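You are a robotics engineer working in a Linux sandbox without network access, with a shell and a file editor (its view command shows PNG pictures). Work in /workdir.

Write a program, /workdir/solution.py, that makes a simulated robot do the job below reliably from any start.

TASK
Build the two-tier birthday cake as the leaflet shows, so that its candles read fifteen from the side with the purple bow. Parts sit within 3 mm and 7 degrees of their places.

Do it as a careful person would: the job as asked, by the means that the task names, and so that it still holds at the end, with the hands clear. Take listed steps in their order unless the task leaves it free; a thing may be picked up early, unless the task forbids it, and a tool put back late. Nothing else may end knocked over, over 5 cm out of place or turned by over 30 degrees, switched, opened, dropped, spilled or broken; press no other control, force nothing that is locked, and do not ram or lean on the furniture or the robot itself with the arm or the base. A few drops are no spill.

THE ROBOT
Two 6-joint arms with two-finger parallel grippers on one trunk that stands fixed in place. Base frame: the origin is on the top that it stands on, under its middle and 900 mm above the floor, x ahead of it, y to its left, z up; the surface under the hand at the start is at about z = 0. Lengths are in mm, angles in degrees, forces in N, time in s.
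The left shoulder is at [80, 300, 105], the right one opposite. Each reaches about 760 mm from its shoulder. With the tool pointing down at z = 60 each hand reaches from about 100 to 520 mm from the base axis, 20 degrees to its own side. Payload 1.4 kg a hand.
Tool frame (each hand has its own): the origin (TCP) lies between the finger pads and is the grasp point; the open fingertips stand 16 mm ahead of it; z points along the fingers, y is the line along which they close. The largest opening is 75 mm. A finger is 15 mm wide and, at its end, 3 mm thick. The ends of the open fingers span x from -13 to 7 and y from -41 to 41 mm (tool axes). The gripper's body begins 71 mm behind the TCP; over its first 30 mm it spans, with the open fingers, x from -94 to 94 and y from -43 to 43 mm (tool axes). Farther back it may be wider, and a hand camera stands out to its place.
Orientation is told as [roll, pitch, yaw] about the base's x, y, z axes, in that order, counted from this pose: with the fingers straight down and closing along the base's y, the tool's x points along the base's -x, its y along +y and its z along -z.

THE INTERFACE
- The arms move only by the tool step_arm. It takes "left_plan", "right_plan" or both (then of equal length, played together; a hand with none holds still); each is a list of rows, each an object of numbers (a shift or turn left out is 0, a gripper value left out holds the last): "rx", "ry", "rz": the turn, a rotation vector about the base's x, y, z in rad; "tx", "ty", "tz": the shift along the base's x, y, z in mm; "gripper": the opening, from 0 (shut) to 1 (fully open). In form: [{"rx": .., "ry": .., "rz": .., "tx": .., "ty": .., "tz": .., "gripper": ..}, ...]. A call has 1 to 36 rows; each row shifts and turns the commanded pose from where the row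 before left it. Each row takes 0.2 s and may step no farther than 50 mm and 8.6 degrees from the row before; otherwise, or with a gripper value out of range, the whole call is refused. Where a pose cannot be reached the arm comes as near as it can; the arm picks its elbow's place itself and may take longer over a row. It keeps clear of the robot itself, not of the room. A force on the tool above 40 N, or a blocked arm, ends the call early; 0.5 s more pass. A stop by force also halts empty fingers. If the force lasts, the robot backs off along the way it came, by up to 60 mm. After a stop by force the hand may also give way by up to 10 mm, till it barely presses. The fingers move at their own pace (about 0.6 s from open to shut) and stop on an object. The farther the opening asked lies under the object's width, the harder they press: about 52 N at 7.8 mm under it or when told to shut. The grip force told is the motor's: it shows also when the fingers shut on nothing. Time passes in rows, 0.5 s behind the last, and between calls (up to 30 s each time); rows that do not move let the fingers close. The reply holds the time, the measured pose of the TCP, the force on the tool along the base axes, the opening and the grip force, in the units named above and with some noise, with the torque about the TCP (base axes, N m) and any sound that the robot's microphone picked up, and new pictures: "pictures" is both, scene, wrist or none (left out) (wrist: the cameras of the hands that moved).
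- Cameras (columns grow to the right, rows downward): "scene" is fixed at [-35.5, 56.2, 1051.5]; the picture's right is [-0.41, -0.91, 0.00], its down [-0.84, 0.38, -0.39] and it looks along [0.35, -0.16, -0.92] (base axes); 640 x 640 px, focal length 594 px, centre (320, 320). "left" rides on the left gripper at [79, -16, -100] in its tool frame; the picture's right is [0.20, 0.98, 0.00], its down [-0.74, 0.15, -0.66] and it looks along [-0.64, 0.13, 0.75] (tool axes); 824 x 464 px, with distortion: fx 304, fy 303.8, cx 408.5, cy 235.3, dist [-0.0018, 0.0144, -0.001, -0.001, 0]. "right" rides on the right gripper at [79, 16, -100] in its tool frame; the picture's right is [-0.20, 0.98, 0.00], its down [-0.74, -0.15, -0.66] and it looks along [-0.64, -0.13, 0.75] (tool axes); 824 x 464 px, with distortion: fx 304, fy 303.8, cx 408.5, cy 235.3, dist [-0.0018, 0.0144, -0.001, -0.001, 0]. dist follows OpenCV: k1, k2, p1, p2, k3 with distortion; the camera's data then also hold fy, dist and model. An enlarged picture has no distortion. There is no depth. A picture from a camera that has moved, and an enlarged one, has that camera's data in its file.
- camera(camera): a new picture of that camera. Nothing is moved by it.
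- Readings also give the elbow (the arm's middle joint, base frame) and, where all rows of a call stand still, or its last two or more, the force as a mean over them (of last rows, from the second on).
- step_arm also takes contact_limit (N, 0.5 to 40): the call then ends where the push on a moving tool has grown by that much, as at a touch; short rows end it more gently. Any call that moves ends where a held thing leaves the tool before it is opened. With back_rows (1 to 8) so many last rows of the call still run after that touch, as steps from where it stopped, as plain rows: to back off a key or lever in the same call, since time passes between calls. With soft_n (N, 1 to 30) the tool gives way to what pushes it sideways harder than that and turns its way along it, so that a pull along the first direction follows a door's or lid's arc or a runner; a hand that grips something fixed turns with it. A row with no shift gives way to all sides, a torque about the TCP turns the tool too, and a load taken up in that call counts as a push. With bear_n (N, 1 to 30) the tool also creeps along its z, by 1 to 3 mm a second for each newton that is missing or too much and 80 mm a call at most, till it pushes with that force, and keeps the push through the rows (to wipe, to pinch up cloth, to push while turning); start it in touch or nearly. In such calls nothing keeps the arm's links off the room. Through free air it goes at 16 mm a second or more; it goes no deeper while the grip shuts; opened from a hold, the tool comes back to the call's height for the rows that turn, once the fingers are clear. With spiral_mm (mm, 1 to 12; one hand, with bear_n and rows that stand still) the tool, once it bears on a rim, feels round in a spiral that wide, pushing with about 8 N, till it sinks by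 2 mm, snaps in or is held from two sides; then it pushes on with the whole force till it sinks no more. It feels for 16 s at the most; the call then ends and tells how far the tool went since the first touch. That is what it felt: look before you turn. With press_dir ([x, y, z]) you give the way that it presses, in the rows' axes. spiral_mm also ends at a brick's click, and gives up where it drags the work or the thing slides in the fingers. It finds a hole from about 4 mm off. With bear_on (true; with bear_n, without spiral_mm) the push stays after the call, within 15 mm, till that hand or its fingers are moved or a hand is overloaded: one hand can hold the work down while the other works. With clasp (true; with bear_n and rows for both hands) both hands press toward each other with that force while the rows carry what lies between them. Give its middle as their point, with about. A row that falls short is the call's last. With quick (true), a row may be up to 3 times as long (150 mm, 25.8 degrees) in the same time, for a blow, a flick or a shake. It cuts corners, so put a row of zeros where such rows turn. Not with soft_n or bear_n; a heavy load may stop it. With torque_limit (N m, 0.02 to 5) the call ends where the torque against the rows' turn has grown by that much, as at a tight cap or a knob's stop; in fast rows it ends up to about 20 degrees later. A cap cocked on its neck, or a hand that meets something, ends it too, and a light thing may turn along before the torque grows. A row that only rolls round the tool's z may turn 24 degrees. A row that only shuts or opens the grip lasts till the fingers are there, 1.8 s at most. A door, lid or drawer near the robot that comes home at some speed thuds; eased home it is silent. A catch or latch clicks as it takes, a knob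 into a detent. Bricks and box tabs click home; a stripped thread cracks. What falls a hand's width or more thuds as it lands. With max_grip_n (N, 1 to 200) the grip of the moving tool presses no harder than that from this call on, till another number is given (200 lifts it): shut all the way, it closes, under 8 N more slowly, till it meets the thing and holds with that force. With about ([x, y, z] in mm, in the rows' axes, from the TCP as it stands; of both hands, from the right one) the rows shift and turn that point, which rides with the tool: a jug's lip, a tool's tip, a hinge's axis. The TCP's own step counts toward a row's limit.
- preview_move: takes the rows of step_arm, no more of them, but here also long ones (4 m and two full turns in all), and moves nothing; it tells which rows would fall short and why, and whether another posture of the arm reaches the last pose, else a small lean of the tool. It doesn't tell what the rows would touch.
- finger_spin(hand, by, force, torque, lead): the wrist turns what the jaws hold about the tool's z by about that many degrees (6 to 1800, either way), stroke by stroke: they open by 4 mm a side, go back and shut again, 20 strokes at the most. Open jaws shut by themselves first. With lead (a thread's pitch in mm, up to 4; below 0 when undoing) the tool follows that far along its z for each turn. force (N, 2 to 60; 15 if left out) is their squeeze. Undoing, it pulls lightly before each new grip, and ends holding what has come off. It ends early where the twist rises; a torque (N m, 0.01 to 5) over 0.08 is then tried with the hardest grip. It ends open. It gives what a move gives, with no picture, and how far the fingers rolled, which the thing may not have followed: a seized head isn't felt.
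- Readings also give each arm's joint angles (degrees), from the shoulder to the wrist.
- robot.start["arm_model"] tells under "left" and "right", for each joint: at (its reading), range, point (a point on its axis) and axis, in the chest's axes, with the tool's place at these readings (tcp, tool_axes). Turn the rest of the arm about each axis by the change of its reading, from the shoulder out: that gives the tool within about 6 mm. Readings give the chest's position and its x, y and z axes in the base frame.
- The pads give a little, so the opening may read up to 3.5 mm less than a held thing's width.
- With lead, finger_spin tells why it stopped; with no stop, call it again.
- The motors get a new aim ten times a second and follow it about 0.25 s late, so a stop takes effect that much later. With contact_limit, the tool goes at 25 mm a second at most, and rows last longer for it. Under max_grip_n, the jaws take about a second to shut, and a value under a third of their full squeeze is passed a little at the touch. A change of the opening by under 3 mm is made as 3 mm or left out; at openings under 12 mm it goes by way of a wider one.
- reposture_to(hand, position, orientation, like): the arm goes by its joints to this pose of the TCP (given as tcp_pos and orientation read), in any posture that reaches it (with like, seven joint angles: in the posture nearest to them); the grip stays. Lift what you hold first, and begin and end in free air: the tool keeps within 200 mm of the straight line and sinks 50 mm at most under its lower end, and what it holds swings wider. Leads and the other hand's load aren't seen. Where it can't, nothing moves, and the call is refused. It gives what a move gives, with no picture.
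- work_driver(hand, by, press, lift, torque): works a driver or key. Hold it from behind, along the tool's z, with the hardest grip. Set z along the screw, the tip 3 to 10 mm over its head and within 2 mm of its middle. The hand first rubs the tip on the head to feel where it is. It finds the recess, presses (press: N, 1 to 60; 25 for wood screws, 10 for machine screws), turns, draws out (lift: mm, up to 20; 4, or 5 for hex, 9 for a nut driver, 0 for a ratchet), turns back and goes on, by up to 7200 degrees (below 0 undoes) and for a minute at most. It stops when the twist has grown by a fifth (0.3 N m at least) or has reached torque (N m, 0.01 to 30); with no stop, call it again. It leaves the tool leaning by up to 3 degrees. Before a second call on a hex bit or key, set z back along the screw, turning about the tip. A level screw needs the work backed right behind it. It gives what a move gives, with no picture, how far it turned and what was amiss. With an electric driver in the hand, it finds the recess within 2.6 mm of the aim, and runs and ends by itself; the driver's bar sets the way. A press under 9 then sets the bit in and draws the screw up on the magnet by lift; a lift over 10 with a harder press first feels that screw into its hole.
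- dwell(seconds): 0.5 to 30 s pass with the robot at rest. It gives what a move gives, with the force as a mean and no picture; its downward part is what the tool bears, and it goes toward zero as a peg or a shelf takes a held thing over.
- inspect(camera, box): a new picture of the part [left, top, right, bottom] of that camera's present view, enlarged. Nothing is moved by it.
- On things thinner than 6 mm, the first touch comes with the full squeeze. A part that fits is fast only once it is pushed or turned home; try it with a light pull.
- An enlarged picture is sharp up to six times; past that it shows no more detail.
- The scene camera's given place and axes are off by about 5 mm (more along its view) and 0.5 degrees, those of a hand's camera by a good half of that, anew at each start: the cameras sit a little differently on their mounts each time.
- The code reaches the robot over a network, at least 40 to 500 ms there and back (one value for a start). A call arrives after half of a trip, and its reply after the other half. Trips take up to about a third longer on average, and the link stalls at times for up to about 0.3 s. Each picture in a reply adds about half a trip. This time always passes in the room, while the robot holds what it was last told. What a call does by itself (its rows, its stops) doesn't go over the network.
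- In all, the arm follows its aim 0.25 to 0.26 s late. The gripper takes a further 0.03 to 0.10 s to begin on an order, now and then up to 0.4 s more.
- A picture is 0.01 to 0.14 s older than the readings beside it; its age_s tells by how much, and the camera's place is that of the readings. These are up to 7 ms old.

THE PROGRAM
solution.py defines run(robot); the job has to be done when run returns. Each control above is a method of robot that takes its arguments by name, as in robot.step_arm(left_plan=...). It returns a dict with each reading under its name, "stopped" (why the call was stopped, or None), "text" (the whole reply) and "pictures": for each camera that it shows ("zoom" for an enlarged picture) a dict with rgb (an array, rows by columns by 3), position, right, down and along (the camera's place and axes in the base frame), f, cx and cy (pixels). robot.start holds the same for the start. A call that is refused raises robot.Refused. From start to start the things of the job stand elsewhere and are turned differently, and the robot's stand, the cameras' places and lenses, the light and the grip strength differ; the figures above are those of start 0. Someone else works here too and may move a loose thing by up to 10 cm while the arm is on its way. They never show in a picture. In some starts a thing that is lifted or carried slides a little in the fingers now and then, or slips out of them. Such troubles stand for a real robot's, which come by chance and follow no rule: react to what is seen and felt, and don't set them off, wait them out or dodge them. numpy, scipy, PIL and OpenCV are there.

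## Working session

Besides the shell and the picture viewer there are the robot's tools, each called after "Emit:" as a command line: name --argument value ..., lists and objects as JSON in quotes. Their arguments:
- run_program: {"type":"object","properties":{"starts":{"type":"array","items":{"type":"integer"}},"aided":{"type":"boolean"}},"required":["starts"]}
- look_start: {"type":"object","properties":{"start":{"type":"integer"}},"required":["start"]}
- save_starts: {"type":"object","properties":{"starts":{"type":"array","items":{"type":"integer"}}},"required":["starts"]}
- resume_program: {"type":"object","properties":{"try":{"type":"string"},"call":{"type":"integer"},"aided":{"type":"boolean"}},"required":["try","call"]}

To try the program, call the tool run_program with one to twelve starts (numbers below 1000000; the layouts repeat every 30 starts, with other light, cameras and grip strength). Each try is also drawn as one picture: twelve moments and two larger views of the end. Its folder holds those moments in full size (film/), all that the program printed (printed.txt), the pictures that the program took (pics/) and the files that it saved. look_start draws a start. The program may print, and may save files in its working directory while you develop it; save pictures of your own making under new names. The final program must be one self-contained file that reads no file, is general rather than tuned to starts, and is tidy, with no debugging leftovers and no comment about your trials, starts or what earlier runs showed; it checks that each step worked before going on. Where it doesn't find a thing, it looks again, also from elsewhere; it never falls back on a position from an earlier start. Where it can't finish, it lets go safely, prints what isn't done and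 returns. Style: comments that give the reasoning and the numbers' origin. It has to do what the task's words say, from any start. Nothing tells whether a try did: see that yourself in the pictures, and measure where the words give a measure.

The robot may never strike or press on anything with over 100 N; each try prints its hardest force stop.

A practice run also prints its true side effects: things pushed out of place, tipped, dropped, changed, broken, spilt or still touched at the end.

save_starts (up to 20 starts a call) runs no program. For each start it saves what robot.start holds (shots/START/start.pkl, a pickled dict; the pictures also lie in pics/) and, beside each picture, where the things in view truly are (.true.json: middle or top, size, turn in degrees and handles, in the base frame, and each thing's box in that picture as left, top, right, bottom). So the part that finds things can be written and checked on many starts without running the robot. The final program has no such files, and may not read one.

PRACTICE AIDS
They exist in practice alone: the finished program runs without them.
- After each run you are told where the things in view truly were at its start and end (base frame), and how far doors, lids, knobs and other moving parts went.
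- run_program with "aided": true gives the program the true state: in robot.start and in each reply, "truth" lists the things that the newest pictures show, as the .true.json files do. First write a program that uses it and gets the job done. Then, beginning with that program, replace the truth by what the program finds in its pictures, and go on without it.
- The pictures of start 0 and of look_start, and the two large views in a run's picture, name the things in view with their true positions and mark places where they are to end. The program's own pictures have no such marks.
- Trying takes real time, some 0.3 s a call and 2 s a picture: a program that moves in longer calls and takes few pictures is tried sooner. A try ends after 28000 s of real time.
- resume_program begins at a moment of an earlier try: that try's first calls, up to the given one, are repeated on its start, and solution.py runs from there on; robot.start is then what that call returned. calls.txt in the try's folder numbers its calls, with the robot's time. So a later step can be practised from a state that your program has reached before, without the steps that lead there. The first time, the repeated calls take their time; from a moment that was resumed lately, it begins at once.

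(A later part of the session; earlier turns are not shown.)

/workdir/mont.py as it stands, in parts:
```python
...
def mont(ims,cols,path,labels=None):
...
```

```bash
cd /workdir; ls -la; cat kin0.py; cat solution.py
```

```text
total 88
drwxr-xr-x 10 agent agent 4096 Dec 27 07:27 .
drwxr-xr-x 22 root  root  4096 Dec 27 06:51 ..
drwxr-xr-x  2 agent agent 4096 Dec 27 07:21 __pycache__
-rw-r--r--  1 agent agent 3137 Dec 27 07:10 cal0.py
-rw-r--r--  1 agent agent 2134 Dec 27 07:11 cal1.py
drwxr-xr-x  2 agent agent 4096 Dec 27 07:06 exp
-rw-r--r--  1 agent agent  839 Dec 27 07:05 fitk.py
-rw-r--r--  1 agent agent  980 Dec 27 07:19 g0.py
-rw-r--r--  1 agent agent 4283 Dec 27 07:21 kin0.py
-rw-r--r--  1 agent agent  595 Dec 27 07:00 mont.py
drwxr-xr-x  2 agent agent 4096 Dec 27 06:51 pics
-rw-r--r--  1 agent agent 1601 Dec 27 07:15 rect.py
drwxr-xr-x 22 agent agent 4096 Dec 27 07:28 runs
drwxr-xr-x 32 agent agent 4096 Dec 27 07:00 shots
-rw-r--r--  1 agent agent  676 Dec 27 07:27 solution.py
drwxr-xr-x  2 agent agent 4096 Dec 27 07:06 src
drwxr-xr-x  3 agent agent 4096 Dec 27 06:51 start0
-rw-r--r--  1 agent agent 2475 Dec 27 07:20 surv.py
drwxr-xr-x  2 agent agent 4096 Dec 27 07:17 tmp
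-rw-r--r--  1 agent agent  277 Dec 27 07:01 tr.py
import numpy as np, pickle, os
from scipy.spatial.transform import Rotation as Rot
D=np.pi/180
BASE={'left':np.array([60.,300.,0.]),'right':np.array([60.,-300.,0.])}
SG={'left':1,'right':-1}
R0=np.diag([-1.,1.,-1.])
TCP=np.array([44.1,0,166.]); L45=74.0
def rot(ax,a):
    a=np.asarray(a,float);c,s=np.cos(a),np.sin(a);R=np.zeros(a.shape+(3,3));i,j=(ax+1)%3,(ax+2)%3
    R[...,ax,ax]=1;R[...,i,i]=c;R[...,j,j]=c;R[...,i,j]=-s;R[...,j,i]=s;return R
def q_of(h,J):
    s=SG[h];return np.array([-s*J[0],J[1],J[3],J[4],s*(J[5]-90),s*J[6]])*D
def fk(h,q):
    q=np.asarray(q);th=np.pi-q[...,1]-q[...,2]-q[...,3];a=q[...,1]+q[...,2]
    r=20+264*np.sin(q[...,1])+245*np.sin(a)-60*np.cos(a)+L45*np.sin(th)
    z=105+264*np.cos(q[...,1])+245*np.cos(a)+60*np.sin(a)-L45*np.cos(th)
    R=rot(2,q[...,0])@rot(1,-th)@rot(0,q[...,4])@rot(2,q[...,5])@R0
    return BASE[h]+np.stack([r*np.cos(q[...,0]),r*np.sin(q[...,0]),z],-1)+R@TCP,R
LF=np.hypot(245,60);AF=np.arctan2(60,245)
def ik(h,p,R):
    W=p-R@TCP-BASE[h];psi=np.arctan2(W[...,1],W[...,0]);M=rot(2,-psi)@R@R0
    phi=np.arcsin(np.clip(-M[...,1,2],-1,1));rho=np.arctan2(M[...,1,0],M[...,1,1]);th=np.arctan2(-M[...,0,2],M[...,2,2])
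    r=np.hypot(W[...,0],W[...,1])-20-L45*np.sin(th);z=W[...,2]-105+L45*np.cos(th)
    c=(r*r+z*z-264**2-LF**2)/(2*264*LF);e=np.arccos(np.clip(c,-1,1))
    q2=np.arctan2(r,z)-np.arctan2(LF*np.sin(e),264+LF*np.cos(e));q3=e+AF
    q=np.stack([psi,q2,q3,np.pi-th-q2-q3,phi,rho],-1)
    return q,np.abs(c)<1
LO=np.array([-145,-88,16,-88,-88,-118])*D;HI=np.array([145,118,175,88,88,118])*D
def pose_of(r,h):
    return np.array(r[h+'_tcp_pos']),Rot.from_euler('xyz',r[h+'_orientation'],degrees=True).as_matrix()@R0
CAMP={'left':np.array([79.,-16,-100]),'right':np.array([79.,16,-100])}
CAMR={h:Rot.from_matrix(np.array([[s*.203,.979,0],[-.738,s*.153,-.657],[-.643,s*.1333,.754]]).T).as_matrix() for h,s in SG.items()}
class Log:
    def __init__(s,robot): s.r=robot;s.start=robot.start;s.Refused=robot.Refused;s.L=[('start',{},s.slim(robot.start))]
    def slim(s,r): return dict(r,pictures={c:{k:v for k,v in p.items() if k!='rgb'} for c,p in r['pictures'].items()})
    def __getattr__(s,n):
        def f(**k):
            r=getattr(s.r,n)(**k);s.L.append((n,k,s.slim(r)));return r
        return f
    def save(s): pickle.dump(s.L,open('log.pkl','wb'))
class Bot:
    def __init__(s,robot):
        s.r=robot;s.last=robot.start;s.cmd={h:pose_of(robot.start,h) for h in SG}
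    def q(s,h): return q_of(h,s.last[h+'_joint angles'])
    def qc(s,h): return ik(h,*s.cmd[h])[0]
    def rows(s,h,poses,g=None):
        p0,Ra=s.cmd[h];out=[]
        for p,R in poses:
            v=Rot.from_matrix(R@Ra.T).as_rotvec();d=p-p0
            out.append(dict(tx=d[0],ty=d[1],tz=d[2],rx=v[0],ry=v[1],rz=v[2]));p0,Ra=p,R
            out[-1]={k:float(x) for k,x in out[-1].items()}
            if g is not None: out[-1]['gripper']=g
        s.cmd[h]=(p0,Ra);return out
    def play(s,h,poses,g=None,**k):
        for i in range(0,len(poses),36):
            kk=dict(k)
            if i+36<len(poses): kk.pop('pictures',None)
            s.last=s.r.step_arm(**{h+'_plan':s.rows(h,poses[i:i+36],g)},**kk)
            if s.last['stopped'] or 'out of reach' in s.last['text']: print('STOP',s.last['text'])
        return s.last
    def goq(s,h,q,hold=2,**k):
        q0=s.qc(h);t=np.linspace(0,1,200)[:,None];P,R=fk(h,q0+(q-q0)*t)
        st=np.maximum(np.linalg.norm(np.diff(P,axis=0),axis=1)/35,Rot.from_matrix(R[1:]@R[:-1].transpose(0,2,1)).magnitude()/(7.5*D))
        n=max(1,int(np.ceil(st.max()*199)));P,R=fk(h,q0+(q-q0)*np.linspace(0,1,n+1)[1:,None])
        ps=list(zip(P,R));return s.play(h,ps+[ps[-1]]*hold,**k)
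    def gop(s,h,p,R=None,step=20,hold=2,**k):
        p0,Ra=s.cmd[h];R=Ra if R is None else R;v=Rot.from_matrix(R@Ra.T).as_rotvec();p=np.array(p,float)
        n=max(1,int(np.ceil(max(np.linalg.norm(p-p0)/step,np.linalg.norm(v)/(6*D)))))
        ps=[(p0+(p-p0)*i/n,Rot.from_rotvec(v*i/n).as_matrix()@Ra) for i in range(1,n+1)]
        return s.play(h,ps+[ps[-1]]*hold,**k)
def hull(h,q):
    p,R=fk(h,q)
    P=np.array([[0,41,16],[0,-41,16],[-94,43,-71],[-94,-43,-71],[10,43,-71],[10,-43,-71],[100,-SG[h]*16,-100],[90,-SG[h]*16,-75],[-84,0,-200],[0,0,-200]])
    return p[...,None,:]+P@np.swapaxes(R,-1,-2)
import sys; sys.path.insert(0,'/workdir')
from kin0 import *
def run(robot):
    robot=Log(robot);b=Bot(robot);home=np.array([0,-10,75,75,0,0])*D;h='right'
    b.goq(h,home);q0=np.array([40,-5,92,68,0,20])*D;b.goq(h,q0,hold=3);out=[]
    def go(q,hold,**k):
        r=b.play(h,[fk(h,q)]*(1+hold),**k);out.append((q,ik(h,*pose_of(r,h))[0],b.q(h),r['time'],r[h+'_force']))
    q=q0.copy()
    for s,n in ((-.3,14),(.3,16),(-.1,0)):
        for i in range(n): q=q+s*D;go(q,0)
    for i in range(8): q=q+.08*D;go(q,0)
    for i in range(3): go(q,0)
    go(q,10)
    for s in (-2.5,-1,-1,2.5,1,1,5,-5): q=q+s*D;go(q,0);go(q,0)
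    pickle.dump(out,open('st.pkl','wb'));robot.save()
```

```bash
cd /workdir; cat cal0.py cal1.py rect.py mont.py tr.py g0.py; ls runs; ls shots/0 shots/0/pics; cat shots/0/pics/*scene*.true.json | head -120
```

```text
from kin0 import *
from mont import *
import itertools
from scipy.optimize import least_squares
def camK(p): return np.array([[p['f'],0,p['cx']],[0,p.get('fy',p['f']),p['cy']],[0,0,1.]])
def norm(p,uv): return cv2.undistortPoints(np.asarray(uv,float).reshape(-1,1,2)+.5,camK(p),np.asarray(p.get('dist',np.zeros(5)),float)).reshape(-1,2)
def holes(p):
    im=cv2.GaussianBlur(p['rgb'],(0,0),.7).astype(np.float32);R,G,B=im[...,0],im[...,1],im[...,2]
    pink=(R>G*1.07)&(B>G*1.0)&(R>90)&(G>.6*R)
    n,lab,st,_=cv2.connectedComponentsWithStats(pink.astype(np.uint8),connectivity=4)
    k=1+np.argmax(st[1:,4]);m=(lab==k).astype(np.uint8)
    cs,hi=cv2.findContours(m,cv2.RETR_CCOMP,cv2.CHAIN_APPROX_NONE);out=[]
    for c,h in zip(cs,hi[0]):
        if h[3]>=0 and len(c)>14:
            e=cv2.fitEllipse(c);a=cv2.contourArea(c)
            if abs(a/(np.pi*e[1][0]*e[1][1]/4)-1)<.08 and e[1][0]/e[1][1]>.3:
                out.append((*e[0],max(e[1])))
    return np.array(out).reshape(-1,3)
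def model(a=33,b=80): return np.array([[a,a,0],[-a,a,0],[-a,-a,0],[a,-a,0],[b,0,0],[0,b,0],[-b,0,0],[0,-b,0.]])
def camof(p): return np.array(p['position']),Rot.from_matrix(np.array([p['right'],p['down'],p['along']]).T).as_matrix()
def proj(c,R,X): v=(X-c)@R;return v[...,:2]/v[...,2:]
def obs(run):
    L=pickle.load(open(run+'/log.pkl','rb'));t=[t for t in L[0][2]['truth'] if t['name']=='large pink cake'][0]
    C=np.array(t['centre'])+[0,0,40];Rc=rot(2,t['yaw']*D);X=model()@Rc.T+C;O=[];prev={}
    for n,k,r in L[1:]:
        for h,p in r['pictures'].items():
            H=holes(p)
            if len(H)<5: continue
            u=norm(p,H[:,:2]);c,R=camof(p);best=None
            ray=lambda u:np.c_[u,np.ones(len(u))]/np.linalg.norm(np.c_[u,np.ones(len(u))],axis=1)[:,None]
            U=ray(u);V=ray(proj(c,R,X))
            for i in range(len(U)):
                for j in range(8):
                    if np.linalg.norm(U[i]-V[j])>.17: continue
                    W=Rot.from_rotvec(np.cross(V[j],U[i])).apply(V);d=np.linalg.norm(U[:,None]-W[None],axis=2)
                    s=np.minimum(d.min(0),.04).sum()
                    if best is None or s<best[0]: best=(s,d)
            if best is None: continue
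            d=best[1];J=[j for j in range(8) if d[:,j].min()<.04];I=[d[:,j].argmin() for j in J]
            if len(J)>=5: O.append(dict(h=h,q=ik(h,*pose_of(r,h))[0],qj=q_of(h,r[h+'_joint angles']),u=u[I],J=J,c=c,R=R,size=H[I,2],force=r[h+'_force']))
    return O,C,t['yaw']*D
if __name__=='__main__':
  for s in (14,21,22):
    O,C,yaw=obs(f'runs/004_start{s}');pickle.dump((O,C,yaw),open(f'tmp/obs{s}.pkl','wb'))
    def res(x):
        X=model(x[0],80)@rot(2,yaw).T+C
        return np.concatenate([(proj(o['c']+x[1+6*i:4+6*i],Rot.from_rotvec(x[4+6*i:7+6*i]).as_matrix()@o['R'],X[o['J']])-o['u']).ravel()*304 for i,o in enumerate(O)])
    f=least_squares(res,np.r_[33,np.zeros(6*len(O))],loss='soft_l1',f_scale=.5,x_scale='jac');print(s,len(O),f.x[0],np.median(abs(f.fun)))
    if s==14:
      for i,o in enumerate(O): print(o['h'],len(o['J']),np.round(o['q']/D),np.round(f.x[1+6*i:4+6*i],1),np.round(f.x[4+6*i:7+6*i]/D,1))
from cal0 import *
import sys
def grav(q):
    # rough gravity torques (N m) about joints 2..5
    th=np.pi-q[...,1]-q[...,2]-q[...,3];a=q[...,1]+q[...,2]
    R=rot(1,-th)@rot(0,q[...,4])@rot(2,q[...,5])@R0
    e=264*np.sin(q[...,1]);f=245*np.sin(a)-60*np.cos(a);w=74*np.sin(th);g=R@np.array([5,0,60.])
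    mg,mw,mf,mu=.9,.45,1.0,1.3
    t4=mg*(w+g[...,0])+mw*w*.8
    t3=t4+(mg+mw)*f+mf*f*.55
    t2=t3+(mg+mw+mf)*e+mu*e*.5
    ax=rot(1,-th)@np.array([1.,0,0]);t5=mg*np.einsum('...i,...i',np.cross(g,[0,0,-1.]),ax)
    return np.stack([0*t2,t2,t3,t4,t5,0*t2],-1)*9.81e-3
def fit(s,use,verbose=True):
    O,C,yaw=pickle.load(open(f'tmp/obs{s}.pkl','rb'))
    for h in SG:
        pq=None
        for o in O:
            if o['h']==h:
                o['dir']=np.zeros(6) if pq is None else np.clip((o['q']-pq)/(2*D),-1,1);pq=o['q']
    def res(x):
        X=model(x[0],x[1])@rot(2,yaw+x[4]*D).T+C+[x[2],x[3],0];out=[]
        for k,h in enumerate(SG):
            y=x[5+30*k:35+30*k];oo=[o for o in O if o['h']==h]
            if not oo: continue
            q=np.array([o['q'] for o in oo]);g=grav(q)
            qq=q+D*(y[:6]+y[12:18]*g+y[18:24]*np.tanh(g/.05)+y[24:30]*np.array([o['dir'] for o in oo]))
            p,R=fk(h,qq);c=p+R@(CAMP[h]+y[6:9]);Rc=R@CAMR[h]@Rot.from_rotvec(y[9:12]*D).as_matrix()
            for i,o in enumerate(oo): out.append((proj(c[i],Rc[i],X[o['J']])-o['u']).ravel()*304)
        pr=np.r_[[3]*6,[3]*3,[.5]*3,[1 if 'g' in use else 1e-4]*6,[1 if 'b' in use else 1e-4]*6,[1 if 'd' in use else 1e-4]*6]
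        return np.concatenate(out+[.3*x[5:]/np.r_[pr,pr],.3*x[2:5]/.3])
    f=least_squares(res,np.r_[32.5,80,np.zeros(63)],loss='soft_l1',f_scale=.5,x_scale='jac');x=f.x
    print(s,use,'med',np.median(abs(f.fun[:-63])).round(3),'p90',np.percentile(abs(f.fun[:-63]),90).round(2),x[:5].round(2))
    if verbose:
        for k,h in enumerate(SG):
            y=x[5+30*k:35+30*k].round(2);print('  ',h,'off',y[:6],'cam',y[6:12],'g',y[13:17],'b',y[19:23],'d',y[24:30])
np.set_printoptions(linewidth=220,suppress=True)
if __name__=='__main__':
  for s in (14,21):
    for u in ('','g','gb','gbd'): fit(s,u)
from cal0 import *
def pix(p,X):
    c,R=camof(p);v=(np.asarray(X,float)-c)@R;x=v[...,0]/v[...,2];y=v[...,1]/v[...,2]
    if 'dist' in p:
        k1,k2,p1,p2,k3=p['dist'];r=x*x+y*y;m=1+k1*r+k2*r*r
        x,y=x*m+2*p1*x*y+p2*(r+2*x*x),y*m+p1*(r+2*y*y)+2*p2*x*y
    return np.stack([x*p['f']+p['cx']-.5,y*p.get('fy',p['f'])+p['cy']-.5],-1)
def rect(p,O,ex,ey,xr,yr,s=6,g=10,gain=1):
    xs=np.arange(xr[0],xr[1],1/s);ys=np.arange(yr[1],yr[0],-1/s)
    X=np.array(O)+xs[None,:,None]*np.array(ex)+ys[:,None,None]*np.array(ey)
    u=pix(p,X).astype(np.float32);im=cv2.remap(p['rgb'],u[...,0],u[...,1],cv2.INTER_LINEAR)
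    im=(255*(im/255.)**(1/gain)).astype(np.uint8);o=im.copy()
    for x in range(int(np.ceil(xr[0]/g))*g,int(xr[1]),g):
        a=int(round((x-xr[0])*s));cv2.line(o,(a,0),(a,9999),(0,255,255),1)
    for y in range(int(np.ceil(yr[0]/g))*g,int(yr[1]),g):
        a=int(round((yr[1]-y)*s));cv2.line(o,(0,a),(9999,a),(0,255,255),1)
    im=cv2.addWeighted(im,.6,o,.4,0);gg=g*(1 if g*s>34 else 2)
    for x in range(int(np.ceil(xr[0]/gg))*gg,int(xr[1]),gg): cv2.putText(im,str(x),(int((x-xr[0])*s)+1,11),0,.38,(255,255,0),1)
    for y in range(int(np.ceil(yr[0]/gg))*gg,int(yr[1]),gg): cv2.putText(im,str(y),(1,int((yr[1]-y)*s)-1),0,.38,(255,255,0),1)
    return im
def face(p,O,ax=(0,0,1.)):
    e=np.cross(np.array(O)-p['position'],ax);return e/np.linalg.norm(e)
def hcat(ims,path):
    h=max(i.shape[0] for i in ims);Image.fromarray(np.hstack([np.pad(i,((0,h-i.shape[0]),(0,4),(0,0))) for i in ims])).save(path)
def load(run): return pickle.load(open(f'/workdir/runs/{run}/log.pkl','rb'))
import sys,pickle,numpy as np,cv2
from PIL import Image
def mont(ims,cols,path,labels=None):
    h=max(i.shape[0] for i in ims);w=max(i.shape[1] for i in ims)
    rows=(len(ims)+cols-1)//cols
    M=np.zeros((rows*h,cols*w,3),np.uint8)
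    for k,i in enumerate(ims):
        i=np.ascontiguousarray(i).copy()
        if i.ndim==2: i=np.dstack([i]*3)
        if labels: 
            cv2.putText(i,str(labels[k]),(4,20),0,0.6,(0,0,0),3);cv2.putText(i,str(labels[k]),(4,20),0,0.6,(0,255,0),1)
        M[k//cols*h:k//cols*h+i.shape[0],k%cols*w:k%cols*w+i.shape[1]]=i
    Image.fromarray(M).save(path)
import json,glob,pickle
def truth(s):
    out={}
    for f in sorted(glob.glob(f'/workdir/shots/{s}/pics/*.true.json')):
        for t in json.load(open(f))['things']:
            out[(t['name'],tuple(t['centre']))]=t
    return list(out.values())
S=[0,1,32]+list(range(3,30))
from rect import *
def sect(*S): return np.array([[x,y,z] for z,x0,x1,y0,y1 in S for x in (x0,x1) for y in (y0,y1)],float)
FING=[sect((16,-1,5,0,2.5),(4,-12,7,0,5.5),(-28,-40,8,0,15)),sect((-28,-40,8,0,15),(-42,-62,8,0,30),(-64,-62,8,0,30)),sect((-42,-62,-60,0,30),(-48,-97,-60,0,20),(-60,-97,-60,0,20))]
BODY=[sect((-54,-95,6,-47,47),(-84,-95,6,-47,47))]
ims=[]
for run,h in (('004_start14','left'),('004_start14','right')):
    L=load(run);P=[r['pictures'][h] for n,k,r in L if h in r['pictures']]
    m=np.percentile(np.array([p['rgb'] for p in P]),70,axis=0).astype(np.uint8);m=(255*(m/255.)**.6).astype(np.uint8)
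    p=dict(P[0]);p.update(position=CAMP[h],right=CAMR[h][:,0],down=CAMR[h][:,1],along=CAMR[h][:,2])
    m=cv2.resize(m,None,fx=2,fy=2)
    for V in [(f+[0,37.5,0])*[1,s,1] for f in FING for s in (1,-1)]+BODY:
        u=(pix(p,V)+.5)*2;cv2.polylines(m,[cv2.convexHull(u.astype(np.int32))],1,(255,255,0),1)
    ims.append(m[300:,280:1380])
mont(ims,1,'tmp/a.png')
003_start14
004_start14
004_start21
004_start22
005_start15
005_start3
006_start7
007_start0
007_start1
007_start10
007_start11
007_start12
007_start18
007_start20
007_start24
007_start32
007_start5
007_start6
007_start9
008_start14
shots/0:
pics
start.pkl

shots/0/pics:
000_left.json
000_left.png
000_left.true.json
000_right.json
000_right.png
000_right.true.json
000_scene.json
000_scene.png
000_scene.true.json
{"time_s": 0.0, "things": [{"name": "large pink cake", "centre": [272.0, -93.0, 40.0], "size": [240.0, 240.0, 80.0], "yaw": -89.0, "tilt": 0, "foot_top_z": [0.0, 80.0], "box": [253, 309, 384, 440]}, {"name": "white cake pillar", "centre": [551.0, 284.0, 57.0], "size": [24.0, 24.0, 94.0], "yaw": -131.0, "tilt": 0, "foot_top_z": [10.0, 104.0], "box": [49, 296, 65, 306]}, {"name": "white cake pillar", "centre": [569.0, 174.0, 47.0], "size": [24.0, 24.0, 94.0], "yaw": -32.0, "tilt": 0, "foot_top_z": [0.0, 94.0], "box": [109, 267, 134, 297]}, {"name": "white cake pillar", "centre": [561.0, 84.0, 18.0], "size": [24.0, 24.0, 94.0], "yaw": -80.0, "tilt": 84, "foot_top_z": [-1.0, 37.0], "box": [162, 260, 191, 299]}, {"name": "white cake pillar", "centre": [329.0, 113.0, 57.0], "size": [24.0, 24.0, 94.0], "yaw": -135.0, "tilt": 0, "foot_top_z": [10.0, 104.0], "box": [185, 368, 205, 393]}, {"name": "red rose pick", "centre": [416.0, 313.0, 21.0], "size": [32.0, 32.0, 48.0], "yaw": -92.0, "tilt": 65, "foot_top_z": [-7.0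, 49.0], "box": [64, 379, 92, 396]}, {"name": "red rose pick", "centre": [426.0, 209.0, 21.0], "size": [32.0, 32.0, 48.0], "yaw": 84.0, "tilt": 65, "foot_top_z": [-7.0, 49.0], "box": [122, 350, 140, 375]}, {"name": "yellow rose pick", "centre": [492.0, 58.0, 11.0], "size": [32.0, 32.0, 48.0], "yaw": 77.0, "tilt": 65, "foot_top_z": [-20.0, 42.0], "box": [194, 297, 210, 314]}, {"name": "yellow rose pick", "centre": [438.0, -5.0, 11.0], "size": [32.0, 32.0, 48.0], "yaw": 163.0, "tilt": 65, "foot_top_z": [-17.0, 39.0], "box": [230, 308, 247, 326]}, {"name": "small pink cake", "centre": [335.0, -387.0, 73.0], "size": [148.0, 148.0, 102.0], "yaw": -91.0, "tilt": 0, "foot_top_z": [22.0, 124.0], "box": [406, 243, 456, 317]}, {"name": "purple one candle", "centre": [191.0, -321.0, 44.0], "size": [23.0, 12.0, 64.0], "yaw": -91.0, "tilt": 0, "foot_top_z": [12.0, 76.0], "box": [445, 348, 461, 365]}, {"name": "gold crown topper", "centre": [114.0, -428.0, 14.0], "size": [38.0, 38.0, 70.0], "yaw": -47.0, "tilt": 83, "foot_top_z": [-11.0, 40.0], "box": [507, 358, 541, 398]}, {"name": "water bottle cap", "centre": [382.0, 362.0, 7.0], "size": [32.0, 32.0, 14.0], "yaw": -90.0, "tilt": 0, "foot_top_z": [0.0, 14.0], "box": [49, 411, 69, 429]}, {"name": "dark trimmings board", "centre": [418.0, 205.0, 22.0], "size": [260.0, 280.0, 44.0], "yaw": -90.0, "tilt": 0, "foot_top_z": [0.0, 44.0], "box": [59, 283, 232, 468]}, {"name": "leaflet", "centre": [548.0, -170.0, 133.0], "size": [420.0, 193.0, 265.0], "yaw": -90.0, "tilt": 0, "foot_top_z": [0.0, 265.0], "box": [159, 94, 409, 319]}, {"name": "dark tier board", "centre": [290.0, -407.0, 15.0], "size": [260.0, 280.0, 30.0], "yaw": -91.0, "tilt": 0, "foot_top_z": [0.0, 30.0], "box": [371, 238, 559, 393]}]}
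```

View /workdir/start0/pics/000_scene.png

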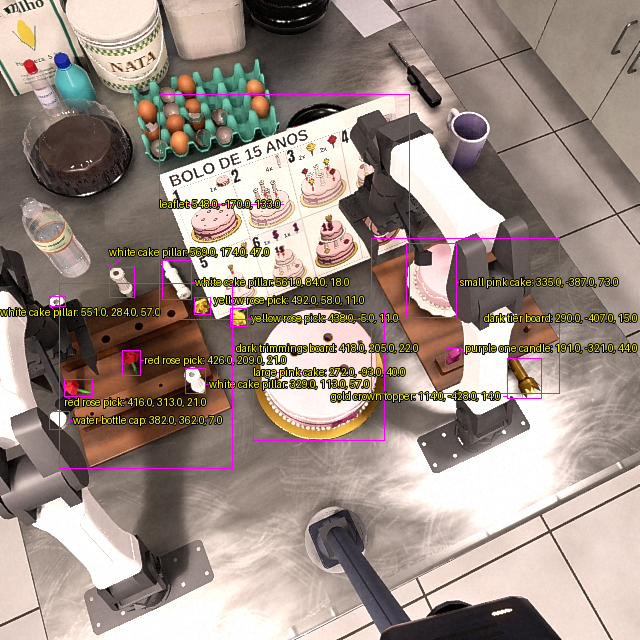

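```bash
cd /workdir; ls runs/007_start0 runs/007_start0/pics | head -80; python3 -c "
from mont import *
import glob
fs=sorted(glob.glob('runs/007_start0/pics/*.png'));print(fs)
ims=[cv2.resize(np.array(Image.open(f).convert('RGB')),(494,278)) for f in fs]
mont(ims,4,'tmp/a.png',[f.split('/')[-1] for f in fs])
"
```

```text
runs/007_start0:
calls.txt
film
film.png
log.pkl
pics
printed.txt
solution.py

runs/007_start0/pics:
000_left.json
000_left.png
000_right.json
000_right.png
000_scene.json
000_scene.png
005_left.json
005_left.png
006_left.json
006_left.png
008_left.json
008_left.png
009_left.json
009_left.png
011_left.json
011_left.png
012_left.json
012_left.png
014_left.json
014_left.png
015_left.json
015_left.png
017_left.json
017_left.png
018_left.json
018_left.png
020_left.json
020_left.png
021_left.json
021_left.png
025_right.json
025_right.png
027_right.json
027_right.png
028_right.json
028_right.png
030_right.json
030_right.png
031_right.json
031_right.png
033_right.json
033_right.png
034_right.json
034_right.png
036_right.json
036_right.png
037_right.json
037_right.png
040_scene.json
040_scene.png
['runs/007_start0/pics/000_left.png', 'runs/007_start0/pics/000_right.png', 'runs/007_start0/pics/000_scene.png', 'runs/007_start0/pics/005_left.png', 'runs/007_start0/pics/006_left.png', 'runs/007_start0/pics/008_left.png', 'runs/007_start0/pics/009_left.png', 'runs/007_start0/pics/011_left.png', 'runs/007_start0/pics/012_left.png', 'runs/007_start0/pics/014_left.png', 'runs/007_start0/pics/015_left.png', 'runs/007_start0/pics/017_left.png', 'runs/007_start0/pics/018_left.png', 'runs/007_start0/pics/020_left.png', 'runs/007_start0/pics/021_left.png', 'runs/007_start0/pics/025_right.png', 'runs/007_start0/pics/027_right.png', 'runs/007_start0/pics/028_right.png', 'runs/007_start0/pics/030_right.png',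 'runs/007_start0/pics/031_right.png', 'runs/007_start0/pics/033_right.png', 'runs/007_start0/pics/034_right.png', 'runs/007_start0/pics/036_right.png', 'runs/007_start0/pics/037_right.png', 'runs/007_start0/pics/040_scene.png']
```

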